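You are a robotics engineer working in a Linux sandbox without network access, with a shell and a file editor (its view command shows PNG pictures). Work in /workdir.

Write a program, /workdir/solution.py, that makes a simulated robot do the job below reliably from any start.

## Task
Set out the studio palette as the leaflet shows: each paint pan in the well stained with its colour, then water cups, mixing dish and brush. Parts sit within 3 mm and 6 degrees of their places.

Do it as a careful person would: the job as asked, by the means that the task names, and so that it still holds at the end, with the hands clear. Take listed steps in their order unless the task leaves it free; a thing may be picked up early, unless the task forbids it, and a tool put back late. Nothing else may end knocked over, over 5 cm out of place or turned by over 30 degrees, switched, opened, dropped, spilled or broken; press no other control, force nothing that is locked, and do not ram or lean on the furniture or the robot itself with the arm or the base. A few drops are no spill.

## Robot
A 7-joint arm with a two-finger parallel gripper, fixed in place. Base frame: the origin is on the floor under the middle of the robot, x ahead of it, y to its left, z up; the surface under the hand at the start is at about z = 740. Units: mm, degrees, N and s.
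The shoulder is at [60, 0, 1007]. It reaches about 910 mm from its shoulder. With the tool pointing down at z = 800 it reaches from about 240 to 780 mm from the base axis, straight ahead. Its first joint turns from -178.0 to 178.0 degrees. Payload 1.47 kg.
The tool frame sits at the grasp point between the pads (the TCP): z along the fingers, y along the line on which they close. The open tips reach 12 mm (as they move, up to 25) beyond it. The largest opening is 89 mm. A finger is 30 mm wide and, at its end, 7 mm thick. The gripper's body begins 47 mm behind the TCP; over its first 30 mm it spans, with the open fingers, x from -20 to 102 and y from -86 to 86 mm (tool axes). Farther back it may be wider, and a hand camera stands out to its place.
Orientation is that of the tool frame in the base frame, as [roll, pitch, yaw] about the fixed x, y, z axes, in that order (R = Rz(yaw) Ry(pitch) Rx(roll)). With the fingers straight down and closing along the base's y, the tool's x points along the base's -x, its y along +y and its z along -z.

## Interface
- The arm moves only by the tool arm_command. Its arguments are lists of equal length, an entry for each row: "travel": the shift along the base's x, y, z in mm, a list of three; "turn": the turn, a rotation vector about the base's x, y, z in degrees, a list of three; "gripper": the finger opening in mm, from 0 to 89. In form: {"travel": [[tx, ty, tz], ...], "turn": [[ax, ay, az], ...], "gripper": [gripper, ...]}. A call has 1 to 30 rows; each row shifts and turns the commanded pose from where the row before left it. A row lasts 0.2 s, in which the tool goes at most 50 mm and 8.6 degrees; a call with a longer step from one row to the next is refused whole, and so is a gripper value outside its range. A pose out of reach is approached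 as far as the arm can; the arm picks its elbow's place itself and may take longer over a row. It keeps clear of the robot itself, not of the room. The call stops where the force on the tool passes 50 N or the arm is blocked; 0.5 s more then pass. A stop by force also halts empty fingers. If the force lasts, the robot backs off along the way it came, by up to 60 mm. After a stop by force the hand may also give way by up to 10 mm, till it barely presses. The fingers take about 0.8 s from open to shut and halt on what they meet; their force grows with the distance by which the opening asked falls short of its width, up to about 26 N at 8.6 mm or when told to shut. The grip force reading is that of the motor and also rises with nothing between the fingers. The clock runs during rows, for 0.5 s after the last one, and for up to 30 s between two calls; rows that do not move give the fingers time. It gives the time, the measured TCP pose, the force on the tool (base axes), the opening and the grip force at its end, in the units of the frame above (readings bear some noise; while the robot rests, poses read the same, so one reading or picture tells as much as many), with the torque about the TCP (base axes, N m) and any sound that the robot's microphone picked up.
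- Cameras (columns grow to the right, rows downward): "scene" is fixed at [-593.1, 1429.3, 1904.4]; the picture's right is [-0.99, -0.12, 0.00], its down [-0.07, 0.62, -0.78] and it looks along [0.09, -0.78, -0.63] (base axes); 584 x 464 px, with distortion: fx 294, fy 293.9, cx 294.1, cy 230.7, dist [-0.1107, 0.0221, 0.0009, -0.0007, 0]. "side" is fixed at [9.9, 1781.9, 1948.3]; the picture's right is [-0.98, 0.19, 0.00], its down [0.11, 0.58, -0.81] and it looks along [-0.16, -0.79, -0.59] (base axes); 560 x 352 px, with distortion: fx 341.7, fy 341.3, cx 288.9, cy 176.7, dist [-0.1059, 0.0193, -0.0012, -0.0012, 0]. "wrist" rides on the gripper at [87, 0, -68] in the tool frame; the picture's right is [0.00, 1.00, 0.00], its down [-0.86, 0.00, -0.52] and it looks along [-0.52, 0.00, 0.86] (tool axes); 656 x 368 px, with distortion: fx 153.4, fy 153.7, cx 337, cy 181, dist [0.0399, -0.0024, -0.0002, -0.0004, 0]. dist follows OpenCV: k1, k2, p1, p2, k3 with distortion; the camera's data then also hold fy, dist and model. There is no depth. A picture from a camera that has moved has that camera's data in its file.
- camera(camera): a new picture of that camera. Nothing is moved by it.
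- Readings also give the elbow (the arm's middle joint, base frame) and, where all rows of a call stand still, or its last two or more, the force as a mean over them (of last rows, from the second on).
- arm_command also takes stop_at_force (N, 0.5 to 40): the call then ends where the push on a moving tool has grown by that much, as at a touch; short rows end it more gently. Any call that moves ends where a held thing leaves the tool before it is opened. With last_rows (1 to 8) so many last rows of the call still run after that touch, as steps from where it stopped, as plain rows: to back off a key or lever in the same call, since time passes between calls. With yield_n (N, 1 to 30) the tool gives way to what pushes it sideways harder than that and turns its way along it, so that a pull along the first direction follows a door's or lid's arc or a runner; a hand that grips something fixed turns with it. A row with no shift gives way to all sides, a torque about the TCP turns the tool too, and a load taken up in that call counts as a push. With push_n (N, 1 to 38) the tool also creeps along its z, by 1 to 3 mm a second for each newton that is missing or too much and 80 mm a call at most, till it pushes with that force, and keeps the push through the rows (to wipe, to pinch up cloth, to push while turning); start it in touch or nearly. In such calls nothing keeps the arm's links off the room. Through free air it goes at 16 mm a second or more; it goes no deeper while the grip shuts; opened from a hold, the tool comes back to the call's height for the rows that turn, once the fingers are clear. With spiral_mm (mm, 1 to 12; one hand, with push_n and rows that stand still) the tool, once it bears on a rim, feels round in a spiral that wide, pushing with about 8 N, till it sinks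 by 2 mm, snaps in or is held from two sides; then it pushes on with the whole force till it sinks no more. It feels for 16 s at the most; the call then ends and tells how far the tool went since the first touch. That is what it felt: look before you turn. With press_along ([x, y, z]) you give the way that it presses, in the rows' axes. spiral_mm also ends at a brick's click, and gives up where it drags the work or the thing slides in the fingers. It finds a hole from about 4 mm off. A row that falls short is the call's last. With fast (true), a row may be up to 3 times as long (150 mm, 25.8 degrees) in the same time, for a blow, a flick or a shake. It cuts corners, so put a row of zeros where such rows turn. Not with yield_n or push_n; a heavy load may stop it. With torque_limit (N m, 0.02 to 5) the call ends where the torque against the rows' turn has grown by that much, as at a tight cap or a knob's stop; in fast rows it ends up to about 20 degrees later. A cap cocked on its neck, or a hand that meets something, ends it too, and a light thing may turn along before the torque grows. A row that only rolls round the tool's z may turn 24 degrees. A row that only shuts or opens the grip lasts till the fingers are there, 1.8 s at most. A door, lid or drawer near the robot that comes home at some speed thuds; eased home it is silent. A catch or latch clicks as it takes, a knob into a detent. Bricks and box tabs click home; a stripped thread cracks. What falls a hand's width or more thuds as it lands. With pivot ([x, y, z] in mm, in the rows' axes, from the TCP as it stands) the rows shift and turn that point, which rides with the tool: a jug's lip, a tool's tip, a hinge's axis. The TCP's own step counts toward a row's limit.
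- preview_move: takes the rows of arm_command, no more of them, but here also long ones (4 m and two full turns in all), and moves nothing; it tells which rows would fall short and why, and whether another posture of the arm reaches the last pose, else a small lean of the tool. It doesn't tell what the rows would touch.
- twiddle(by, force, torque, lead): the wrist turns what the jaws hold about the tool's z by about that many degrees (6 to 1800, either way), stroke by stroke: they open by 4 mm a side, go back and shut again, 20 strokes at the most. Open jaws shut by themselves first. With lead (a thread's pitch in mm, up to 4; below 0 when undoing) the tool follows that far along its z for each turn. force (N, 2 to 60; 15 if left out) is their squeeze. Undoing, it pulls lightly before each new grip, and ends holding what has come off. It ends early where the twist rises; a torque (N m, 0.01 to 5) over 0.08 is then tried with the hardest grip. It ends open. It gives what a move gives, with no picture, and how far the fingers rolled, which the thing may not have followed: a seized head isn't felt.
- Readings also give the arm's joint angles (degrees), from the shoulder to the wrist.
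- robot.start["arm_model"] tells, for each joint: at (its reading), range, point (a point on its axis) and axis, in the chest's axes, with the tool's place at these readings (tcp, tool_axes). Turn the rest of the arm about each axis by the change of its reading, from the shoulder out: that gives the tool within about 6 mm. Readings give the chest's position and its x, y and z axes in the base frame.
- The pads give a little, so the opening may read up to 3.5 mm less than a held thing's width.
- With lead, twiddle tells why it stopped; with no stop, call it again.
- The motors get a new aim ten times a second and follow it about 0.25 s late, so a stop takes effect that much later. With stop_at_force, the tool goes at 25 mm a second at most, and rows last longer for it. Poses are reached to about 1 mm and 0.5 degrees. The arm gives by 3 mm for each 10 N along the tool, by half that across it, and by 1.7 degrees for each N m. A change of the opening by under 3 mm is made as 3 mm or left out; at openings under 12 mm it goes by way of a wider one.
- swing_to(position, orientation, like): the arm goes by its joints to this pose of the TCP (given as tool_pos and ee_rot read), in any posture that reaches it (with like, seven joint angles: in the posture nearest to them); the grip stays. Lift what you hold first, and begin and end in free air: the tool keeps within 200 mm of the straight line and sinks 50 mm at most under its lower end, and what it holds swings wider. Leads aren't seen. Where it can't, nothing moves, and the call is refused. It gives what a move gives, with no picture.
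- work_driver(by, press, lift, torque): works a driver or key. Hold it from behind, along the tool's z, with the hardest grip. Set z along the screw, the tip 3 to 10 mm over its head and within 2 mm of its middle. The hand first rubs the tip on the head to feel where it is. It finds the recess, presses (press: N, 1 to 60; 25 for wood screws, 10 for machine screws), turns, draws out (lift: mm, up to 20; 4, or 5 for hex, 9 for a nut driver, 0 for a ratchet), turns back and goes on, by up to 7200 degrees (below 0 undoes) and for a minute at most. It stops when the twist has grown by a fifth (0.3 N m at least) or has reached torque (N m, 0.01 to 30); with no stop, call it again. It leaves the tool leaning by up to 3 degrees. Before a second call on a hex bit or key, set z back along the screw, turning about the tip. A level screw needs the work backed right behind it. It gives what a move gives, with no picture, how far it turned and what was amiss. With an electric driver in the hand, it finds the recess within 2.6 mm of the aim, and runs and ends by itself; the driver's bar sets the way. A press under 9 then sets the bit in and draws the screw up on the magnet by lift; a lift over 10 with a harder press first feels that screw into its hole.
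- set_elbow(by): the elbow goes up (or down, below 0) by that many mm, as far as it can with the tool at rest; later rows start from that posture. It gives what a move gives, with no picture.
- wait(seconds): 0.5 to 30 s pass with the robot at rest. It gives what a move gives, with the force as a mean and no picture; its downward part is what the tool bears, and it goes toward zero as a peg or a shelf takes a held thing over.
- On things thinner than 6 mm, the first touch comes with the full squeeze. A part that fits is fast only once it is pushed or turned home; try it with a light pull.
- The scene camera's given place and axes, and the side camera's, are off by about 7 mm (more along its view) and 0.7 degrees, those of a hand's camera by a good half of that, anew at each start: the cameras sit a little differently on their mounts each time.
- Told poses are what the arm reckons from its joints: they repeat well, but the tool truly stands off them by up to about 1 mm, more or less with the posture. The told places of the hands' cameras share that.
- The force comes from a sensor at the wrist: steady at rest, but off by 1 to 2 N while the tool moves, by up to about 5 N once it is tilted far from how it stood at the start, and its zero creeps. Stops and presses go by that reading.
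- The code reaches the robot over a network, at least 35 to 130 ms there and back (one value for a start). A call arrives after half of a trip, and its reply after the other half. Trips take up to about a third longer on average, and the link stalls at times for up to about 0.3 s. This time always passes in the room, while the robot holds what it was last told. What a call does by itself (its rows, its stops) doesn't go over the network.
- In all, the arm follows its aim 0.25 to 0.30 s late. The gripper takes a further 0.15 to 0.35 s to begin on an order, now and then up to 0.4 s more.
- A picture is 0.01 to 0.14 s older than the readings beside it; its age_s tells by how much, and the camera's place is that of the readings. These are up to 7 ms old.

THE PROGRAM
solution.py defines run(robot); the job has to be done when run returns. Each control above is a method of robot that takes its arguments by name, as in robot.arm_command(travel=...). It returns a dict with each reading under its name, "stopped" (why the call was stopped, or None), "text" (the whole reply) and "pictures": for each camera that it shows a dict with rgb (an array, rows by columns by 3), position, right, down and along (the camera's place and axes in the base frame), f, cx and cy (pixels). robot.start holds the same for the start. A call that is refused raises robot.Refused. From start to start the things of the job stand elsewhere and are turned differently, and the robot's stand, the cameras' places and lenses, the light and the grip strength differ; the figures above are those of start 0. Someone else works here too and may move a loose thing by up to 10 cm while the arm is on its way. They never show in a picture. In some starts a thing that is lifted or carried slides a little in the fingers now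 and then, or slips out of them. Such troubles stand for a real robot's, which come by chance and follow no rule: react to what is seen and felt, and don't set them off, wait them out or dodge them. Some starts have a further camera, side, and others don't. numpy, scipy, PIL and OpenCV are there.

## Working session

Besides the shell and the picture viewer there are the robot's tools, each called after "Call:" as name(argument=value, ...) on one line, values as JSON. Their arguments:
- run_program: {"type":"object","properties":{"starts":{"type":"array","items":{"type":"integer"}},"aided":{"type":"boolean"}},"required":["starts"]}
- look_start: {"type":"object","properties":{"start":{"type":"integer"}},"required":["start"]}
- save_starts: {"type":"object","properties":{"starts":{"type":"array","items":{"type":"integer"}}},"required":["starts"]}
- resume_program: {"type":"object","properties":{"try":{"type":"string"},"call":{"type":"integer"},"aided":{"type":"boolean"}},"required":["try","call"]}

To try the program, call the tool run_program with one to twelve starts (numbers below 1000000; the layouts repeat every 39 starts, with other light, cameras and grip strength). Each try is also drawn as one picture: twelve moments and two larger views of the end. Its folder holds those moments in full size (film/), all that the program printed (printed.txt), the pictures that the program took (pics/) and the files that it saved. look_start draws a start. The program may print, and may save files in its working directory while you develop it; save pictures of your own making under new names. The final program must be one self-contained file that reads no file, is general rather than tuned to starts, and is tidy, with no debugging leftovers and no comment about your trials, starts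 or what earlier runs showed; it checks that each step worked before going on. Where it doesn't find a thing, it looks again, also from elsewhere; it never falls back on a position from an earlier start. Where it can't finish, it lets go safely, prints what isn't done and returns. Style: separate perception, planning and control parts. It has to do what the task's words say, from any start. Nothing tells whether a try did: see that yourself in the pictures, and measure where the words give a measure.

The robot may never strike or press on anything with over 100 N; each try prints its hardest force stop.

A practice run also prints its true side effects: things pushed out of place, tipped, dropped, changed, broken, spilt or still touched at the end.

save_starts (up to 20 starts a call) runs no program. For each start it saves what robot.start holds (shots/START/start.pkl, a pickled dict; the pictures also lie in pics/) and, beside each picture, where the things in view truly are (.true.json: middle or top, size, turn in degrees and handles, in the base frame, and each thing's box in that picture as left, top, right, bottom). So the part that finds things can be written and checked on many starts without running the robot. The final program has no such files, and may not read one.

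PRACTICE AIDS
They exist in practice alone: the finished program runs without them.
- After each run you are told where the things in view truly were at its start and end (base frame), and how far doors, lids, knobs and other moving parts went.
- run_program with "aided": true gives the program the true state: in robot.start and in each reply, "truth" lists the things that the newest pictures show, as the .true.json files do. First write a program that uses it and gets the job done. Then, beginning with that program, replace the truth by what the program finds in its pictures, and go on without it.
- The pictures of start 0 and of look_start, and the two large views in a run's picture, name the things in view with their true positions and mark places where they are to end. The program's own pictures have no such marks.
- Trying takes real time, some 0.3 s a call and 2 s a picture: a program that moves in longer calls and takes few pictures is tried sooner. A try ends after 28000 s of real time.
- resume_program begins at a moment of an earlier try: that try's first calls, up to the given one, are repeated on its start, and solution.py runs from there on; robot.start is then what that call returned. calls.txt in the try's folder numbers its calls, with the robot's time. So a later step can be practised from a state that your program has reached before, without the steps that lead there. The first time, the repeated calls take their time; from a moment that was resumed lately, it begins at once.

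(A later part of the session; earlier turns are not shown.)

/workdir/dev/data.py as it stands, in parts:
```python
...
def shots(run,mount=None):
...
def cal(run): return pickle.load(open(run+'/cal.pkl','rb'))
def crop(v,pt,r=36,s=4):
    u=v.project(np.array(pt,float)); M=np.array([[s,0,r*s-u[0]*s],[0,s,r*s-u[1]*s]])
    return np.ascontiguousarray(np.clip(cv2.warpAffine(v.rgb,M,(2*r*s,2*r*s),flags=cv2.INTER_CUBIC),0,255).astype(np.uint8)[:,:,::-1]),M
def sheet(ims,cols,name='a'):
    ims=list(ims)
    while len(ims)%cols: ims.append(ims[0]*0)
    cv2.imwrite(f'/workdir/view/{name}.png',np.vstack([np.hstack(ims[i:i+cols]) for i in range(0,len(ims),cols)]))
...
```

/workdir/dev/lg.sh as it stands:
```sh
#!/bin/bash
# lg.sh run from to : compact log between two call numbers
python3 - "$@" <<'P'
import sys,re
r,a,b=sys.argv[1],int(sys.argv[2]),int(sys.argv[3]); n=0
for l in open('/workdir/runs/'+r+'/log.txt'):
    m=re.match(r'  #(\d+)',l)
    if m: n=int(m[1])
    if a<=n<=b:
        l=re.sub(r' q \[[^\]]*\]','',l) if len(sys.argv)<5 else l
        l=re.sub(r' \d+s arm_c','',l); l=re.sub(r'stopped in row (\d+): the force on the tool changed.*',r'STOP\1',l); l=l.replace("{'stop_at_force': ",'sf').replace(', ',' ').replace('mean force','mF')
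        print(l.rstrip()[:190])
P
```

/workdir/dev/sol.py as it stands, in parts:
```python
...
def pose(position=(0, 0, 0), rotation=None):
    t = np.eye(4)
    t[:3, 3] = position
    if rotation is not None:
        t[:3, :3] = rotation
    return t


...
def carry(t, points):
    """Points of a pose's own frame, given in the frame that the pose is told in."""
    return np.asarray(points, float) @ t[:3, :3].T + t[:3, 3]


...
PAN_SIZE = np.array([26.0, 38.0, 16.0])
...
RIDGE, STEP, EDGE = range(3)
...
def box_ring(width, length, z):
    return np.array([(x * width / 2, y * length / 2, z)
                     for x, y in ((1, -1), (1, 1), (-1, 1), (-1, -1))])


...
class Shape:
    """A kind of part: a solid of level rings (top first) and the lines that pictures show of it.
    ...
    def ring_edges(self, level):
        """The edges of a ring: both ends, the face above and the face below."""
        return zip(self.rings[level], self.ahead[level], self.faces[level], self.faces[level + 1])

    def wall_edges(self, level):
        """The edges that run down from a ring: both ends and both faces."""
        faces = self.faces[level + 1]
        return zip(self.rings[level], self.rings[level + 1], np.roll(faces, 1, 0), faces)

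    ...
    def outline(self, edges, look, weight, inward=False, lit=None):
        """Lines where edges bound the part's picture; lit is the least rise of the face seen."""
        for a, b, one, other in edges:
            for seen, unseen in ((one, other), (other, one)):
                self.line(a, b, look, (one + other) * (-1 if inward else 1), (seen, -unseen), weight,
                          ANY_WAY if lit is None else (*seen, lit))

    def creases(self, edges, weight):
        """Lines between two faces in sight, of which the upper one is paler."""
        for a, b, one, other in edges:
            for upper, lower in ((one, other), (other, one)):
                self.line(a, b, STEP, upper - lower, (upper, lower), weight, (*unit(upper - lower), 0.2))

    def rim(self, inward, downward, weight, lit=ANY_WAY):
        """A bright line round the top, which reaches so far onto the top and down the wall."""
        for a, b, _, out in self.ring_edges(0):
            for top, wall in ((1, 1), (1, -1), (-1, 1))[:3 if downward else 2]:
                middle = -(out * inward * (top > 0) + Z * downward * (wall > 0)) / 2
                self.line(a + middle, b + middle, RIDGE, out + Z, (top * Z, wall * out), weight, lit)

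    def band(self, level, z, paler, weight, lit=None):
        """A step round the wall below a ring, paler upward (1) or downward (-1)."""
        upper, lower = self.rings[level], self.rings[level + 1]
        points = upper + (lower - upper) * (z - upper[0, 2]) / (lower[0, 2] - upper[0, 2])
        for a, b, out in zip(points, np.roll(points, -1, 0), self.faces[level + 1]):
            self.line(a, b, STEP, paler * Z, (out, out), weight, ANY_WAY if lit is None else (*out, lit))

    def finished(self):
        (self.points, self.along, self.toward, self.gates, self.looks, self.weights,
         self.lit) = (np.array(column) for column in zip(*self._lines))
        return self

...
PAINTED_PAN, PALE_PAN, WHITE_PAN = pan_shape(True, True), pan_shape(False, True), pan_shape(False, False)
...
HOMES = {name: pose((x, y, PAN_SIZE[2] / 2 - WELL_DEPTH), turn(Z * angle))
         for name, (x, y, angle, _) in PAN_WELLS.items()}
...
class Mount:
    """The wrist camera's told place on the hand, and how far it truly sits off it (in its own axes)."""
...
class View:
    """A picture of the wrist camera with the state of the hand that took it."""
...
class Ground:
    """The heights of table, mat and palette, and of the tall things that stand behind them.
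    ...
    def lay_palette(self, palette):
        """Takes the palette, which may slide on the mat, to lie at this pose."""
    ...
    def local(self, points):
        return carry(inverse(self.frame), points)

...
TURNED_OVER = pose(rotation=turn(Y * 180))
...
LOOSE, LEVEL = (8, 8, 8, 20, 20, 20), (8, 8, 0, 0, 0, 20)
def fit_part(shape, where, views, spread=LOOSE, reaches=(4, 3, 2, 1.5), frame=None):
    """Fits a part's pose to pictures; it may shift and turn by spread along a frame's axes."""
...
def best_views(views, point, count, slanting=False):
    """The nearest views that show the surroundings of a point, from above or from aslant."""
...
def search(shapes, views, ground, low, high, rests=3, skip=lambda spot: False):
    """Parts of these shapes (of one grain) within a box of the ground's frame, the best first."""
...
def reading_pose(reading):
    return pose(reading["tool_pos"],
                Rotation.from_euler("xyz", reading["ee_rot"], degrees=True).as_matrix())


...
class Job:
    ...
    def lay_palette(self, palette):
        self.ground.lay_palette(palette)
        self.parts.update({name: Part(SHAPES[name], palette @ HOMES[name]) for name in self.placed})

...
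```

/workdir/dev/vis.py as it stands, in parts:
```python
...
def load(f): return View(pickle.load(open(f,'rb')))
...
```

View /workdir/runs/013_start0/film.png

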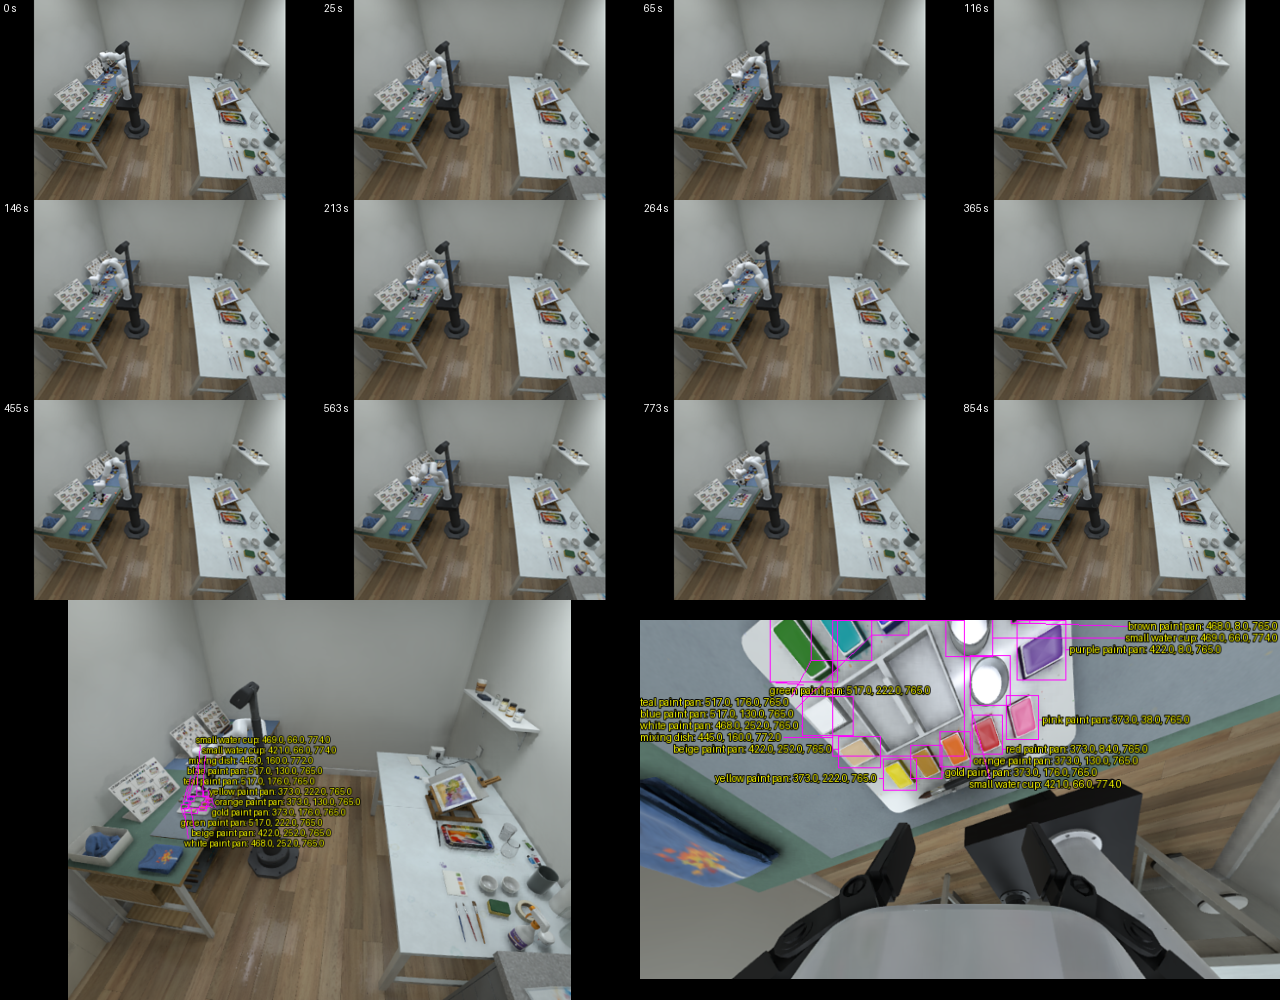

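```bash
cd /workdir; grep -c " off " runs/013_start0/log.txt; dev/lg.sh 013_start0 103 111;  dev/lg.sh 013_start0 566 600 | grep -v shot
```

```text
63
  #104 17  [518.3 38.0 805.9] [180.0 0.0 89.8] F [0.1 0.1 0.0] w 38.0 26.3
  #105 shot 30 put_home:grey
<<< look V held [0.2 0.  0. ] p-0.0 | firm 0.52 slid 0.52 [-0.   0.   0.3] p-0.5
<<< palette_nearby [[445.7 130.3 763.9] 0.99] [ 0.16  0.29  0.    0.    0.   -0.04]
  #106 1  [518.3 37.8 806.0] [-180.0 0.0 90.0] F [0.3 0.3 0.0] w 38.0 26.1
  #107 11 sf4} [517.8 38.4 795.0] [-180.0 0.0 90.0] F [-0.4 0.1 0.0] w 38.0 26.2 STOP11
<<< lower 4.51
  #108 1  [518.2 38.2 805.4] [-180.0 0.0 90.0] F [0.3 -0.1 -0.4] w 38.0 26.0
  #109 shot 31 put_home:grey
<<< look V held [0.2 0.  0. ] p-0.0 | firm 0.52 slid 0.52 [0.1 0.  0.1] p-0.1
<<< palette_nearby [[445.4 130.3 763.9] 0.98] [ 0.12 -0.01  0.    0.    0.   -0.01]
  #110 1  [518.1 38.2 805.2] [-180.0 0.0 90.0] F [0.1 0.0 -0.1] w 38.0 26.0
  #111 11 sf4} [517.3 38.6 790.8] [-180.0 0.0 90.0] F [0.2 0.1 0.5] w 38.0 25.5 STOP11
<<< lower 0.30
  #566 5 sf4} [587.4 128.8 785.4] [179.8 -1.3 89.5] F [0.4 0.1 -0.3] w 20.0 0.0
  #567 1  [587.5 128.8 785.3] [179.8 -1.3 90.1] F [0.7 0.0 -0.2] w 10.8 26.1 mF: [0.5 0.12 -0.27]
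  #568 3  [587.4 128.6 805.8] [179.8 -1.3 90.0] F [0.4 0.2 -0.5] w 10.8 26.0
<<< take None [0.1 0.0 21.1]
<< pick <plan 1.7 w11 tz[1.0 -0.0 -0.0] home>
>> put_home [brush <plan 1.7 w11 tz[1.0 -0.0 -0.0] home>] #568 910s
  #570 8  [329.8 130.9 810.6] [-179.8 0.3 90.0] F [0.4 0.0 -0.3] w 10.8 25.7
<<< look V held [-0.1  0.   0. ] p-0.0 | firm 0.65 slid 0.70 [-1.   0.   1.4] p-0.7
<<< palette_nearby [[445.5 130.4 763.9] 0.57] [0.   0.06 0.   0.   0.   0.1 ]
<<< palette_nearby [[445.5 130.4 763.9] 0.57] [0.01 0.09 0.   0.   0.   0.12]
>>> find_palette_again [] #571 914s
  #573 11  [464.7 136.5 924.1] [-180.0 -9.9 18.7] F [0.2 0.0 0.1] w 10.8 26.3
<<<< palette_nearby [[445.8 130.6 763.9] 0.82] [ 3.43  3.78  0.    0.    0.   -0.05]
<<<< lay_palette None [-0.1  0.3  0.   0.   0.   0. ]
<<< find_palette_again None
  #576 11  [331.0 130.9 810.5] [-180.0 0.0 89.9] F [0.3 0.3 -0.5] w 10.8 25.6
<<< look V held [-0.1  0.   0. ] p-0.1 | firm 0.64 slid 0.70 [-1.1  0.1  1.6] p-0.7
<<< palette_nearby [[445.5 130.6 763.9] 0.57] [ 0.   -0.27  0.    0.    0.    0.04]
<<< palette_nearby [[445.5 130.6 763.9] 0.57] [ 0.01 -0.27  0.    0.    0.    0.04]
>>> find_palette_again [] #577 925s
  #579 11  [465.1 136.6 924.4] [179.7 -10.1 18.9] F [0.3 0.2 -0.1] w 10.8 25.8
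<<<< palette_nearby [[445.8 130.8 763.9] 0.90] [ 3.22  3.76  0.    0.    0.   -0.06]
<<<< lay_palette None [-0.4  0.3  0.   0.   0.  -0. ]
<<< find_palette_again None
  #582 11  [330.8 131.2 810.3] [180.0 0.0 89.8] F [0.3 -0.2 -0.7] w 10.8 26.2
<<< look V held [-0.1  0.   0.1] p-0.1 | firm 0.66 slid 0.70 [-1.   0.1  1.6] p-0.7
<<< palette_nearby [[445.4 130.8 763.9] 0.63] [ 0.   -0.32  0.    0.    0.    0.08]
<<< palette_nearby [[445.5 130.8 763.9] 0.63] [ 0.01 -0.3   0.    0.    0.    0.1 ]
>>> find_palette_again [] #583 937s
  #585 11  [464.9 136.8 924.2] [-180.0 -10.1 19.0] F [0.3 0.2 -0.4] w 10.8 26.2
<<<< palette_nearby [[445.8 130.7 763.9] 0.91] [ 3.26  3.81  0.    0.    0.   -0.05]
<<<< lay_palette None [-0.3  0.4  0.   0.   0.   0. ]
<<< find_palette_again None
  #588 11  [330.7 131.4 810.6] [180.0 0.0 90.1] F [0.1 -0.1 -0.3] w 10.8 26.0
<<< look V held [-0.2  0.   0.1] p-0.1 | firm 0.63 slid 0.69 [-1.1  0.1  1.5] p-0.7
<<< palette_nearby [[445.7 130.7 763.9] 0.51] [ 0.   -0.14  0.    0.    0.    0.13]
<<< palette_nearby [[445.7 130.7 763.9] 0.54] [ 0.02 -0.09  0.    0.    0.    0.16]
>>> find_palette_again [] #589 948s
  #591 11  [465.3 137.1 924.1] [179.9 -10.0 18.8] F [0.2 0.3 -0.3] w 10.8 25.9
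<<<< palette_nearby [[445.9 130.9 763.9] 0.87] [ 3.12  3.86  0.    0.    0.   -0.06]
<<<< lay_palette None [-0.4  0.4  0.   0.   0.  -0. ]
<<< find_palette_again None
!! put_home TROUBLE the part could not be lined up
>> free_the_hand [brush] #592 953s
>>> set_down [brush [505.3 -129.7 777.6]] #592 953s
  #594 8  [506.0 -128.7 789.7] [179.9 0.0 -16.1] F [0.0 0.0 -0.2] w 10.8 26.4
    off [ 0.4 -1.1 -0.1 -0.1  0.  -0.1]
  #595 12 sf3} [505.9 -128.8 777.1] [179.9 0.0 -16.1] F [0.3 -0.2 0.2] w 10.8 25.7 STOP11
  #596 1  [506.2 -130.1 777.2] [179.9 0.0 -16.2] F [0.3 0.3 -0.2] w 19.6 0.0 mF: [0.4 -0.02 -0.18]
    off [ 1.   0.3 -0.1 -0.1  0.  -0. ]
  #597 2  [506.0 -130.2 789.2] [179.9 0.0 -16.1] F [0.3 0.1 -0.3] w 20.0 0.1
  #598 1  [505.5 -129.9 810.7] [179.9 0.0 -16.1] F [0.3 0.3 -0.1] w 20.0 0.0
<<< set_down None
<< free_the_hand None
>> seek [brush <brush [259.2 60.6 -7.5] tilt 90 yaw -65 s0.00> 128] #598 966s
  #600 8  [507.5 -129.0 835.0] [179.7 0.0 34.1] F [0.3 0.1 -0.5] w 88.8 0.1
    off [-0.2  1.1 -0.3 -0.3  0.  -0.2]
```

```bash
cd /workdir && dev/lg.sh 013_start1 109 113 q | grep -v shot; dev/lg.sh 013_start1 190 193 q| grep -v shot;  dev/lg.sh 013_start1 278 530 | grep -v "^  #\|^=\|off \|cup\|dish\|brush" | cut -c1-150 | head -60; dev/lg.sh 013_start1 735 840 | grep -v "^  #\|^=\|off " | cut -c1-150 | head -30
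```

```text
  #109 1  [647.7 -5.4 779.0] [-156.8 13.5 14.7] F [-0.3 0.5 -0.8] w 25.8 28.5 q [-1 54 -10 68 24 82 -29] mF: [-0.41 0.46 -0.84]
  #110 3  [647.8 -5.9 798.9] [-156.8 13.5 14.7] F [-0.4 0.6 -1.3] w 25.8 27.4 q [-1 52 -10 67 24 84 -28]
<<< take None [0.1 0.0 26.2]
<< pick <plan 2.1 w26 tz[0.0 0.0 -1.0] home>
>> put_home [grey <plan 2.1 w26 tz[0.0 0.0 -1.0] home>] #110 281s
  #112 10  [621.9 82.4 838.8] [-162.3 8.7 22.4] F [-0.3 0.5 -0.9] w 13.6 0.2 q [9 38 -8 84 19 74 -27] stopped in row 4: the held thing left the tool; the commanded pose is now the measured o
!! put_home TROUBLE the arm was stopped on its way
>> free_the_hand [grey] #112 283s
  #113 1  [622.0 82.1 838.9] [-162.3 8.7 22.4] F [-0.3 0.3 -0.6] w 34.3 0.0 q [9 38 -8 84 19 74 -27] mF: [-0.3 0.35 -0.64]
  #190 3  [559.4 35.2 805.7] [180.0 -0.1 -6.6] F [-0.6 0.1 0.0] w 38.1 27.5 q [28 21 -24 121 13 40 1]
    off [-0.5  0.4 -1.2 -0.   0.1  0. ]
<<< take None [-0.3 0.0 26.0]
<< pick <plan 1.0 w38 tz[0.0 0.0 -1.0] home>
>> put_home [blue <plan 1.0 w38 tz[0.0 0.0 -1.0] home>] #190 410s
  #192 11  [541.5 117.9 836.2] [179.9 -0.1 -15.8] F [-0.5 0.1 0.1] w 25.8 0.0 q [36 16 -24 121 9 44 23] stopped in row 4: the held thing left the tool; the commanded pose is now the measured
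!! put_home TROUBLE the arm was stopped on its way
>> free_the_hand [blue] #192 412s
  #193 1  [541.9 118.0 836.1] [179.9 -0.1 -15.7] F [-0.5 0.2 -0.1] w 47.3 0.1 q [36 16 -23 121 9 44 23] mF: [-0.55 0.2 -0.05]
<<< palette_nearby [[435.0 335.8 763.9] 0.97] [-0.08 -0.02  0.    0.    0.   -0.05]
<< sits_right True green <pan [-92.1 72.2 1.0] tilt 0 yaw 0 s0.42> [0.2 0.  0.2]
< set_out None
> set_out [white] #278 537s
>> seek [white <pan [276.5 197.9 -8.4] tilt 78 yaw 126 s0.57> 128] #278 537s
<<< confirmed <pan [277.2 195.7 -11.0] tilt 90 yaw 108 s0.47> best <pan [277.2 195.7 -11.0] tilt 90 yaw 108 s0.47>
<< seek [<pan [277.2 195.7 -11.0] tilt 90 yaw 108 s0.47> [V V V]]
>> pick [white <pan [277.2 195.7 -11.0] tilt 90 yaw 108 s0.47> [V V V]] #287 547s
<< pick None
>> clear_the_way [white] #287 547s
!! clear_the_way TROUBLE there is no way to grip it
>> free_the_hand [white] #287 547s
<< free_the_hand None
>> seek [white <pan [277.2 195.7 -11.0] tilt 90 yaw 108 s0.47> 128] #287 547s
<<< confirmed <pan [277.7 195.0 -8.4] tilt 98 yaw -82 s0.54> best <pan [277.7 195.0 -8.4] tilt 98 yaw -82 s0.54>
<< seek [<pan [277.7 195.0 -8.4] tilt 98 yaw -82 s0.54> [V V V]]
>> pick [white <pan [277.7 195.0 -8.4] tilt 98 yaw -82 s0.54> [V V V]] #296 559s
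>>> take [<pan [277.6 194.9 -8.4] tilt 98 yaw -83 s0.59> [-22.2 0.0 -12.8] 38.00] #299 564s
<<< take None [-0.2 0.0 24.8]
<< pick <plan 1.7 w38 tz[0.87 0.0 0.5] stage lean 22>
>> set_down [white [559.7 48.8 789.1]] #303 571s
<< set_down None
>> seek [white <pan [290.0 -105.1 1.4] tilt 98 yaw -96 s0.00> 128] #309 581s
<<< confirmed <pan [290.1 -103.7 0.0] tilt 90 yaw 91 s0.44> best <pan [290.1 -103.7 0.0] tilt 90 yaw 91 s0.44>
<< seek [<pan [290.1 -103.7 0.0] tilt 90 yaw 91 s0.44> [V V V]]
>> pick [white <pan [290.1 -103.7 0.0] tilt 90 yaw 91 s0.44> [V V V]] #318 594s
>>> take [<pan [290.1 -104.0 0.1] tilt 90 yaw -132 s0.43> [-24.7 0.0 6.6] 38.00] #321 596s
<<< take None [0.6 0.0 25.2]
<< pick <plan 3.8 w38 tz[0.97 0.0 -0.26] stage lean 45>
>> set_down [white [547.7 54.4 781.5]] #325 601s
<< set_down None
>> seek [white <pan [289.8 -104.7 -5.0] tilt 0 yaw 51 s0.00> 128] #331 613s
<<< confirmed <pan [288.2 -106.8 -5.0] tilt 0 yaw 52 s0.56> best <pan [288.2 -106.8 -5.0] tilt 0 yaw 52 s0.56>
<< seek [<pan [288.2 -106.8 -5.0] tilt 0 yaw 52 s0.56> [V V]]
>> pick [white <pan [288.2 -106.8 -5.0] tilt 0 yaw 52 s0.56> [V V]] #337 618s
>>> take [<pan [288.3 -106.9 -5.0] tilt 0 yaw 51 s0.58> [0.0 0.0 25.6] 38.00] #340 621s
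<<< take None [-0.7 0.0 25.3]
<< pick <plan 1.0 w38 tz[0.0 0.0 -1.0] home>
>> put_home [white <plan 1.0 w38 tz[0.0 0.0 -1.0] home>] #344 625s
<<< look V held [0. 0. 0.] p0.0 | firm 0.05 slid 0.05 [0.  0.  0.2] p0.1
<<< palette_nearby [[435.3 335.0 763.9] 0.82] [ 0.73 -0.39  0.    0.    0.   -0.1 ]
<<< lower 0.32
<< put_home None
<<< palette_nearby [[434.8 335.8 763.9] 0.93] [-0.2  -0.18  0.    0.    0.   -0.04]
<< sits_right True white <pan [-122.1 23.2 1.0] tilt 0 yaw 90 s0.26> [0.2 0.  0.5]
< set_out None
> set_out [beige] #353 637s
>> seek [beige <pan [-286.8 -36.1 -5.0] tilt 0 yaw 188 s0.37> 128] #353 637s
<<< confirmed None best <pan [-286.9 -36.0 -5.0] tilt 0 yaw 188 s0.33>
<<< recognise <pan [-286.9 -36.0 -5.0] tilt 0 yaw 188 s0.33>
<<< confirmed None best <pan [-286.7 -36.2 -4.1] tilt 3 yaw 188 s0.40>
<<< recognise <pan [-286.7 -36.2 -4.1] tilt 3 yaw 188 s0.40>
<<< confirmed None best <pan [-286.7 -36.1 -3.4] tilt 3 yaw 188 s0.40>
<< seek [None [V V]]
>> survey [] #380 675s
<< survey None
>> seek [beige <pan [-286.5 -36.0 -5.0] tilt 0 yaw 187 s0.37> 128] #437 810s
<<< confirmed None best <pan [-286.5 -35.6 -3.3] tilt 3 yaw 188 s0.40>
<<< recognise <pan [-286.5 -35.6 -3.3] tilt 3 yaw 188 s0.40>
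<<< confirmed None best <pan [-286.5 -36.0 -3.7] tilt 4 yaw 188 s0.40>
<<< confirmed None best <pan [-121.7 -22.7 1.0] tilt 0 yaw 90 s0.37>
<<< recognise <pan [-121.7 -22.7 1.0] tilt 0 yaw 90 s0.37>
<<< confirmed None best <pan [-121.8 -22.7 1.0] tilt 0 yaw 90 s0.39>
<<< recognise <pan [-121.8 -22.7 1.0] tilt 0 yaw 90 s0.39>
<<< confirmed None best <pan [-122.1 -22.9 1.0] tilt 0 yaw 90 s0.36>
<< seek [None [V V]]
>> survey [] #756 1320s
<<< recognise <dish [-303.9 49.1 2.0] tilt 0 yaw 193 s0.55>
<<< recognise <brush [1.0 142.6 2.7] tilt 90 yaw 89 s0.55>
>>> seek [first cup <cup [171.1 148.9 4.5] tilt 1 yaw 45 s0.39> 16] #801 1413s
<<<< confirmed <cup [170.8 148.4 4.0] tilt 0 yaw 45 s0.52> best <cup [170.8 148.4 4.0] tilt 0 yaw 45 s0.52>
<<< seek [<cup [170.8 148.4 4.0] tilt 0 yaw 45 s0.52> [V V]]
>>> seek [second cup <cup [186.2 83.8 4.6] tilt 2 yaw 45 s0.39> 16] #807 1446s
<<<< confirmed <cup [184.7 83.5 4.0] tilt 0 yaw 45 s0.48> best <cup [184.7 83.5 4.0] tilt 0 yaw 45 s0.48>
<<< seek [<cup [184.7 83.5 4.0] tilt 0 yaw 45 s0.48> [V V]]
<< survey None
>> seek [beige <pan [-121.6 -23.8 1.0] tilt 0 yaw 90 s0.37> 128] #813 1453s
<<< confirmed None best <pan [-122.1 -23.3 1.0] tilt 0 yaw 90 s0.34>
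<<< recognise <pan [-122.1 -23.3 1.0] tilt 0 yaw 90 s0.34>
<<< confirmed None best <pan [-122.0 -23.2 1.0] tilt 0 yaw 90 s0.36>
<<< recognise <pan [-122.0 -23.2 1.0] tilt 0 yaw 90 s0.36>
Traceback (most recent call last):
  File "solution.py" line 2151 in run
    try: _run(R)
         ~~~~^^^
  File "solution.py" line 2030 in run
    job.work()
    ~~~~~~~~^^
  File "solution.py" line 2014 in work
    self.set_out(name)
```

```bash
cd /workdir/dev && export OMP_NUM_THREADS=1 && cat >> data.py <<'E'
def truth_pose(v,name):
    for t in v.truth or []:
        if t['name'].startswith(name): return t
E
cat > t29.py <<'E'
from data import *
ims=[]
for r in sorted(glob.glob('../runs/013*')):
    V=shots(r); C=cal(r); G=Ground(C['frame'],V[:23])
    if not ims: print(V[30].truth[0])
    for name in ('beige','white'):
      O=[v for v in V if v.tag=='seek:'+name][:2]
      c=carry(O[0].camera,(0,0,135)); l=G.local(c)[:2]
      f=search([PAINTED_PAN,WHITE_PAN],O,G,l-16,l+16)[0]
      H=best_views([v for v in V if v.tag.startswith('doubt')][:4],(C['P']@HOMES[name])[:3,3],3)
      S=[v for v in V if v.tag=='set_out:'+name][:1]
      E=best_views(V[:23],(C['P']@HOMES[name])[:3,3],3)
      print(r[-7:],name,*['%s'%[round(fit_part(s,p,vs,LEVEL).score,2) for s in (PAINTED_PAN,PALE_PAN,WHITE_PAN)] for p,vs in ((f.pose,O),(C['P']@HOMES[name],H),(C['P']@HOMES[name],S),(C['P']@HOMES[name],E))])
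      if name=='beige':
        for v in O: ims.append(crop(v,f.centre,r=32,s=3)[0])
        for v in H[:3]+S: ims.append(crop(v,(C['P']@HOMES[name])[:3,3],r=32,s=3)[0])
sheet(ims,6)
E
python3 t29.py
```

```text
bash:  3823 Killed                     python3 t29.py
```

View /workdir/view/a.png

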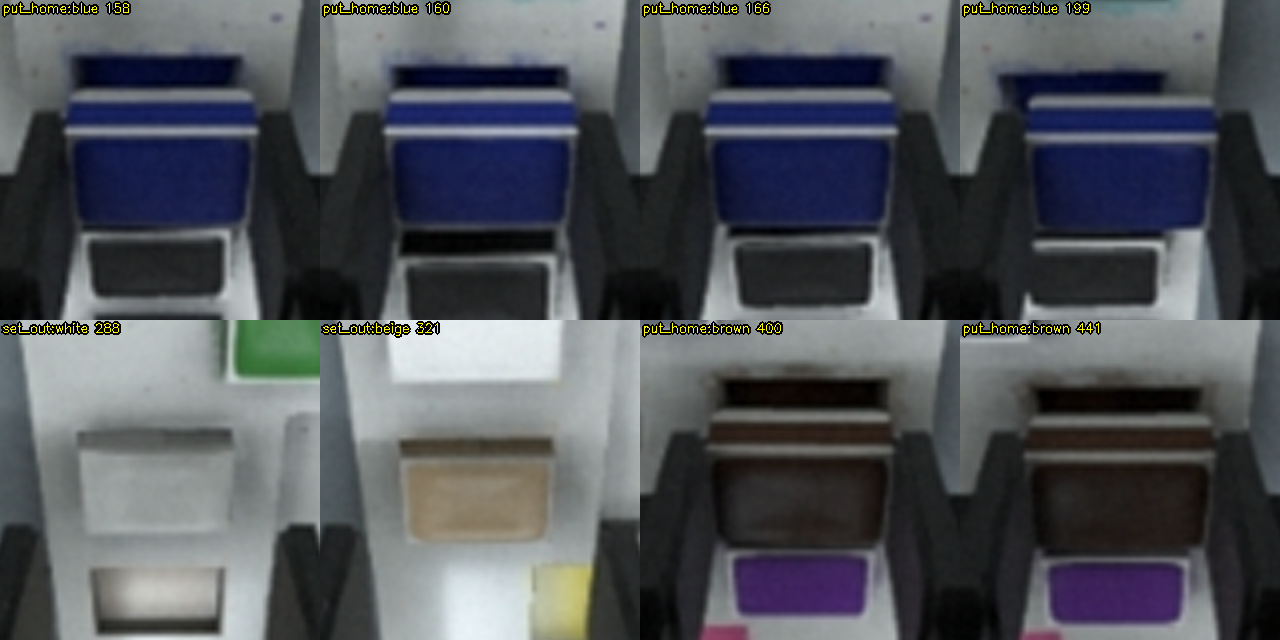

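```bash
cd /workdir/dev && export OMP_NUM_THREADS=1 && cat >> data.py <<'E'
class Run:
    def __init__(s,name):
        s.dir=name if '/' in name else '/workdir/runs/'+name; s.name=s.dir.split('/')[-1]; s.cal=cal(s.dir); s.raw=[]
        with open(s.dir+'/shots.pkl','rb') as f:
            while True:
                try: s.raw.append(pickle.load(f))
                except EOFError: break
        s.mount=Mount(s.raw[0],reading_pose(s.raw[0])); s.mount.error=s.cal['err']; s.mount.place=s.cal.get('place',s.mount.place); s.P=s.cal['P']; s.F=s.cal.get('frame',s.P); s._g=None
    def view(s,d):
        d=dict(d); d['rgb']=cv2.imdecode(d['rgb'],1); v=View(d,reading_pose(d),d['width'],s.mount); v.tag=d['tag']; v.truth=d['truth']; v.call=d['call']; return v
    def get(s,tag='',a=0,b=10**9,n=40): return [s.view(d) for d in [d for d in s.raw if d['tag'].startswith(tag) and a<=d['call']<=b][:n]]
    def first(s): return [s.view(d) for d in s.raw[:30] if d['tag'] in('find_palette:','survey:')][:23]
    @property
    def G(s):
        if s._g is None: s._g=Ground(s.F,s.first()); s._g.lay_palette(s.P)
        return s._g
def runs(pat): return (Run(r) for r in sorted(glob.glob('/workdir/runs/'+pat)))
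E
cat > t29.py <<'E'
from data import *
ims=[]
for R in runs('013*'):
    G=R.G
    for name in ('beige','white'):
      O=R.get('seek:'+name,n=2); home=R.P@HOMES[name]
      c=carry(O[0].camera,(0,0,135)); l=G.local(c)[:2]
      f=search([PAINTED_PAN,WHITE_PAN],O,G,l-16,l+16)[0]
      H=best_views(R.get('doubt',n=4),home[:3,3],3)
      S=R.get('set_out:'+name,n=1)
      E=best_views(R.first(),home[:3,3],3)
      print(R.name,name,*['%s'%[round(fit_part(s,p,vs,LEVEL).score,2) for s in (PAINTED_PAN,PALE_PAN,WHITE_PAN)] for p,vs in ((f.pose,O),(home,H),(home,S),(home,E))])
      if name=='beige':
        for v in O: ims.append(crop(v,f.centre,r=32,s=3)[0])
        for v in (H+H)[:3]+S: ims.append(crop(v,home[:3,3],r=32,s=3)[0])
print(O[0].truth[0])
sheet(ims,6)
E
python3 t29.py
```

```text
013_start0 beige [0.44, 0.51, 0.57] [0.43, 0.41, 0.36] [0.42, 0.31, 0.23] [0.19, 0.18, 0.04]
013_start0 white [0.06, 0.47, 0.62] [0.11, 0.49, 0.53] [0.18, 0.37, 0.33] [0.13, 0.11, 0.12]
013_start1 beige [0.33, 0.36, 0.42] [0.29, 0.31, 0.26] [0.33, 0.28, 0.2] [0.18, 0.17, 0.12]
013_start1 white [0.24, 0.49, 0.61] [0.1, 0.45, 0.47] [0.15, 0.31, 0.26] [0.12, 0.09, 0.04]
013_start15 beige [0.44, 0.48, 0.53] [0.31, 0.4, 0.33] [0.38, 0.32, 0.23] [0.2, 0.18, 0.13]
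013_start15 white [0.03, 0.47, 0.62] [0.14, 0.45, 0.48] [0.16, 0.42, 0.41] [0.1, 0.1, 0.04]
013_start4 beige [0.6, 0.5, 0.51] [0.38, 0.4, 0.34] [0.4, 0.35, 0.27] [0.2, 0.2, 0.06]
013_start4 white [0.08, 0.48, 0.63] [0.12, 0.47, 0.49] [0.14, 0.31, 0.3] [0.13, 0.1, 0.05]
{'name': 'green paint pan', 'centre': [517.0, 123.0, 765.0], 'size': [26.0, 38.0, 16.0], 'yaw': -90.0, 'tilt': 0, 'foot_top_z': [757.0, 773.0]}
```

View /workdir/view/a.png

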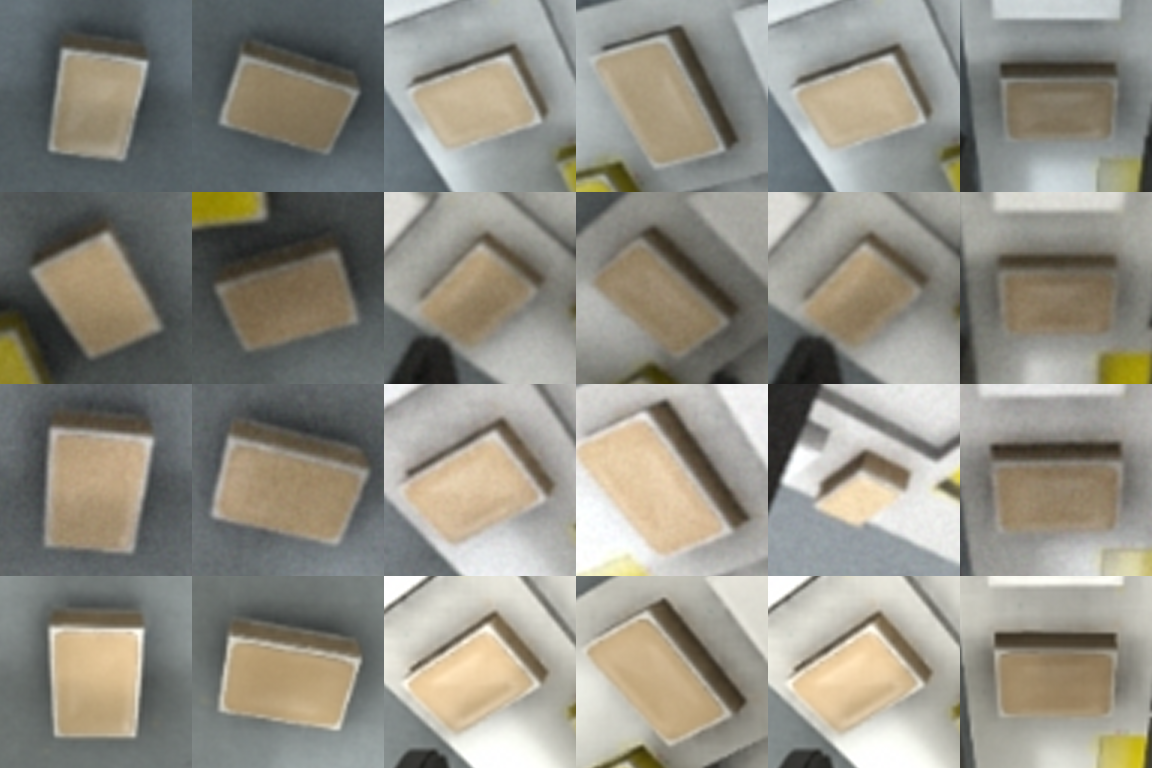

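```bash
cd /workdir/dev && export OMP_NUM_THREADS=1 && cat > t30.py <<'E'
from data import *
def var(edge,step,inset,ridge):
    width, length, height = PAN_SIZE
    rings = [box_ring(width, length, height / 2), box_ring(width, length, 3 - height / 2), box_ring(width - 3.6, length - 3.6, -height / 2)]
    shape = Shape("pan", rings, PAINTED_PAN.rests, 1.25)
    lower = [*shape.wall_edges(1), *shape.ring_edges(1), *shape.ring_edges(2)]
    shape.band(0, -1.5, -1, 0.8)
    upper = [*shape.ring_edges(0), *shape.wall_edges(0)]
    if step: shape.outline(upper, STEP, step, True, 0.35)
    shape.creases(upper, 1.0)
    shape.outline([(a-o*inset,b-o*inset,t,o) for a,b,t,o in shape.ring_edges(0)], EDGE, edge)
    shape.outline(shape.wall_edges(0), EDGE, edge*.5)
    if ridge: shape.rim(1.5,1.2,ridge)
    shape.outline(lower, STEP, 0.8, True, 0.35)
    shape.creases([*shape.wall_edges(1), *shape.ring_edges(2)], 0.6)
    shape.outline(lower, EDGE, 0.15)
    return shape.finished()
SH=[PALE_PAN,var(1,0,0,0),var(1,0,.6,0),var(1,0,.6,.4)]
for R in runs('013*'):
    G=R.G; name='beige'
    O=R.get('seek:'+name,n=2); home=R.P@HOMES[name]
    c=carry(O[0].camera,(0,0,135)); l=G.local(c)[:2]
    f=search([PAINTED_PAN,WHITE_PAN],O,G,l-16,l+16)[0]
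    H=best_views(R.get('doubt',n=4),home[:3,3],3); S=R.get('set_out:'+name,n=1); E=best_views(R.first(),home[:3,3],3)
    print(R.name,*['%s'%[round(fit_part(s,p,vs,LEVEL).score,2) for s in SH] for p,vs in ((f.pose,O),(f.pose@TURNED_OVER,O),(home,H),(home,S),(home,E))])
E
python3 t30.py; ./lg.sh 013_start4 112 175 | grep -v "^  #\|^=\|off " | cut -c1-150;  ./lg.sh 013_start4 480 590 | grep -v "^  #\|^=\|off \|nearby\|sits_right True" | cut -c1-150
```

```text
013_start0 [0.51, 0.5, 0.46, 0.48] [0.28, 0.27, 0.27, 0.27] [0.41, 0.47, 0.45, 0.43] [0.31, 0.39, 0.39, 0.36] [0.18, 0.21, 0.25, 0.2]
013_start1 [0.36, 0.39, 0.34, 0.35] [0.28, 0.29, 0.26, 0.24] [0.31, 0.37, 0.36, 0.33] [0.28, 0.35, 0.35, 0.31] [0.17, 0.21, 0.23, 0.19]
013_start15 [0.48, 0.5, 0.43, 0.46] [0.2, 0.24, 0.22, 0.22] [0.4, 0.47, 0.45, 0.39] [0.32, 0.38, 0.38, 0.34] [0.18, 0.22, 0.24, 0.2]
013_start4 [0.5, 0.53, 0.39, 0.49] [0.23, 0.26, 0.25, 0.25] [0.4, 0.48, 0.44, 0.41] [0.35, 0.43, 0.44, 0.39] [0.2, 0.25, 0.26, 0.21]
<<< confirmed <pan [-171.2 -204.1 -11.0] tilt 90 yaw -81 s0.62> best <pan [-171.2 -204.1 -11.0] tilt 90 yaw -81 s0.62>
<< seek [<pan [-171.2 -204.1 -11.0] tilt 90 yaw -81 s0.62> [V V V]]
>> pick [black <pan [-171.2 -204.1 -11.0] tilt 90 yaw -81 s0.62> [V V V]] #118 294s
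>>> take [<pan [-171.2 -204.3 -10.9] tilt 90 yaw 108 s0.65> [-25.6 0.0 0.0] 38.00] #121 297s
<<< take None [0.4 0.0 25.6]
<< pick <plan 0.9 w38 tz[1.0 0.0 -0.0] stage lean 0>
>> set_down [black [324.4 339.9 789.8]] #125 302s
<< set_down None
>> seek [black <pan [-309.9 -118.4 0.1] tilt 90 yaw -14 s0.00> 128] #131 313s
<<< confirmed <pan [-309.8 -118.8 0.9] tilt 89 yaw -70 s0.60> best <pan [-309.8 -118.8 0.9] tilt 89 yaw -70 s0.60>
<< seek [<pan [-309.8 -118.8 0.9] tilt 89 yaw -70 s0.60> [V V V]]
>> pick [black <pan [-309.8 -118.8 0.9] tilt 89 yaw -70 s0.60> [V V V]] #140 324s
>>> take [<pan [-309.9 -118.8 0.8] tilt 89 yaw -70 s0.54> [-24.7 0.0 6.6] 38.00] #143 327s
<<< take None [0.3 0.0 26.0]
<< pick <plan 4.9 w38 tz[0.97 0.0 -0.26] stage lean 45>
>> set_down [black [306.6 336.1 781.8]] #147 333s
<< set_down None
>> seek [black <pan [-309.9 -118.9 -5.0] tilt 0 yaw 102 s0.00> 128] #153 351s
<<< confirmed <pan [-309.5 -120.3 -5.0] tilt 0 yaw 102 s0.65> best <pan [-309.5 -120.3 -5.0] tilt 0 yaw 102 s0.65>
<< seek [<pan [-309.5 -120.3 -5.0] tilt 0 yaw 102 s0.65> [V V]]
>> pick [black <pan [-309.5 -120.3 -5.0] tilt 0 yaw 102 s0.65> [V V]] #159 359s
>>> take [<pan [-309.6 -120.5 -5.0] tilt 0 yaw 103 s0.69> [0.0 0.0 25.6] 38.00] #162 362s
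<<< take None [-0.2 0.0 25.6]
<< pick <plan 0.9 w38 tz[0.0 0.0 -1.0] home>
>> put_home [black <plan 0.9 w38 tz[0.0 0.0 -1.0] home>] #166 368s
<<< look V held [0.2 0.  0. ] p-0.0 | firm 0.58 slid 0.59 [0.1 0.  0.3] p-0.0
<<< palette_nearby [[445.3 29.6 764.2] 0.97] [ 0.64  0.    0.    0.    0.   -0.  ]
<<< lower 0.12
<< put_home None
<<< palette_nearby [[445.6 29.6 764.2] 0.95] [ 0.64  0.3   0.    0.    0.   -0.  ]
<< sits_right True black <pan [47.2 72.3 1.0] tilt 0 yaw -0 s0.47> [1.3 0.  0.1]
< set_out None
> set_out [blue] #175 382s
>> seek [blue <pan [297.3 -10.8 -5.0] tilt 0 yaw 223 s0.66> 128] #175 382s
<<< confirmed <pan [92.0 -72.3 1.0] tilt 0 yaw 0 s0.54> best <pan [92.0 -72.3 1.0] tilt 0 yaw 0 s0.54>
<< seek [<pan [92.0 -72.3 1.0] tilt 0 yaw 0 s0.54> [V V]]
< set_out None
> set_out [first cup] #483 786s
>> seek [first cup <cup [285.6 104.3 4.0] tilt 0 yaw 90 s0.57> 128] #483 786s
<<< confirmed <cup [285.9 104.3 5.1] tilt 1 yaw 90 s0.54> best <cup [285.9 104.3 5.1] tilt 1 yaw 90 s0.54>
<< seek [<cup [285.9 104.3 5.1] tilt 1 yaw 90 s0.54> [V V]]
>> pick [first cup <cup [285.9 104.3 5.1] tilt 1 yaw 90 s0.54> [V V]] #489 792s
>>> take [<cup [286.0 104.2 5.1] tilt 1 yaw 90 s0.54> [0.0 0.0 26.6] 38.00] #492 796s
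<<< take None [0.3 0.0 25.9]
<< pick <plan 0.6 w38 tz[0.0 0.0 -1.0] home>
>> put_home [first cup <plan 0.6 w38 tz[0.0 0.0 -1.0] home>] #496 801s
<<< look V held [0.5 0.  0.1] p-0.1 | firm 0.41 slid 0.47 [ 0.  -0.1  1. ] p-0.2
<<< lower 4.63
<<< look V held [0.9 0.  0.1] p-0.1 | firm 0.43 slid 0.48 [ 0.6 -0.   0.4] p-1.3
<<< lower 5.29
<<< jiggle 1.09
<< put_home None
<<< lay_palette None [ 1.5 -1.5  0.   0.   0.  -0.4]
< set_out None
> set_out [second cup] #510 842s
>> seek [second cup <cup [181.2 212.1 -3.8] tilt 92 yaw -25 s0.52> 128] #510 842s
<<< confirmed <cup [181.4 212.1 -3.4] tilt 92 yaw -14 s0.53> best <cup [181.4 212.1 -3.4] tilt 92 yaw -14 s0.53>
<< seek [<cup [181.4 212.1 -3.4] tilt 92 yaw -14 s0.53> [V V V]]
>> pick [second cup <cup [181.4 212.1 -3.4] tilt 92 yaw 267 s0.53> [V V V]] #520 854s
>>> take [<cup [181.3 212.2 -3.4] tilt 92 yaw 266 s0.59> [-18.0 0.0 -4.8] 38.00] #523 857s
<<< take None [0.7 -0.0 18.4]
<< pick <plan 0.9 w38 tz[0.97 -0.0 0.26] stage lean 13>
>> set_down [second cup [501.7 -198.6 788.7]] #527 863s
<< set_down None
>> seek [second cup <cup [229.4 60.9 6.5] tilt 92 yaw 257 s0.00> 128] #533 876s
<<< confirmed <cup [229.9 60.2 7.2] tilt 92 yaw 265 s0.37> best <cup [229.9 60.2 7.2] tilt 92 yaw 265 s0.37>
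<< seek [<cup [229.9 60.2 7.2] tilt 92 yaw 265 s0.37> [V V V]]
>> pick [second cup <cup [229.9 60.2 7.2] tilt 92 yaw 257 s0.37> [V V V]] #542 887s
>>> take [<cup [229.4 60.4 7.2] tilt 92 yaw 257 s0.44> [-18.0 0.0 4.8] 38.00] #545 890s
<<< take None [0.1 0.0 18.0]
<< pick <plan 3.6 w38 tz[0.97 -0.0 -0.26] stage lean 55>
>> set_down [second cup [492.0 -193.4 783.7]] #549 896s
<< set_down None
>> seek [second cup <cup [229.4 59.4 4.0] tilt 0 yaw 66 s0.00> 128] #555 913s
<<< confirmed <cup [228.9 55.6 4.0] tilt 0 yaw 66 s0.56> best <cup [228.9 55.6 4.0] tilt 0 yaw 66 s0.56>
<< seek [<cup [228.9 55.6 4.0] tilt 0 yaw 66 s0.56> [V V]]
>> pick [second cup <cup [228.9 55.6 4.0] tilt 0 yaw 66 s0.56> [V V]] #561 920s
>>> take [<cup [228.9 55.4 4.0] tilt 0 yaw 66 s0.54> [0.0 0.0 26.6] 38.00] #564 924s
<<< take None [0.3 0.0 26.4]
<< pick <plan 0.5 w38 tz[0.0 0.0 -1.0] home>
>> put_home [second cup <plan 0.5 w38 tz[0.0 0.0 -1.0] home>] #568 929s
<<< look V held [-0.1  0.  -0. ] p-0.0 | firm 0.36 slid 0.37 [-0.   0.  -0.3] p-0.5
<<< lower 0.16
<< put_home None
< set_out None
> doubtful [] #577 943s
<< sits_right False brown <pan [123.7 21.3 3.0] tilt 2 yaw 91 s0.62> [0.7 2.  2.2]
<< sits_right False pink <pan [92.8 -74.0 -0.4] tilt 5 yaw 0 s0.48> [0.2 1.4 4.7]
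< doubtful [brown pink] (None '')
> set_out [brown] #589 957s
>> seek [brown <pan [123.6 20.7 1.0] tilt 0 yaw 90 s0.00> 128] #589 957s
```

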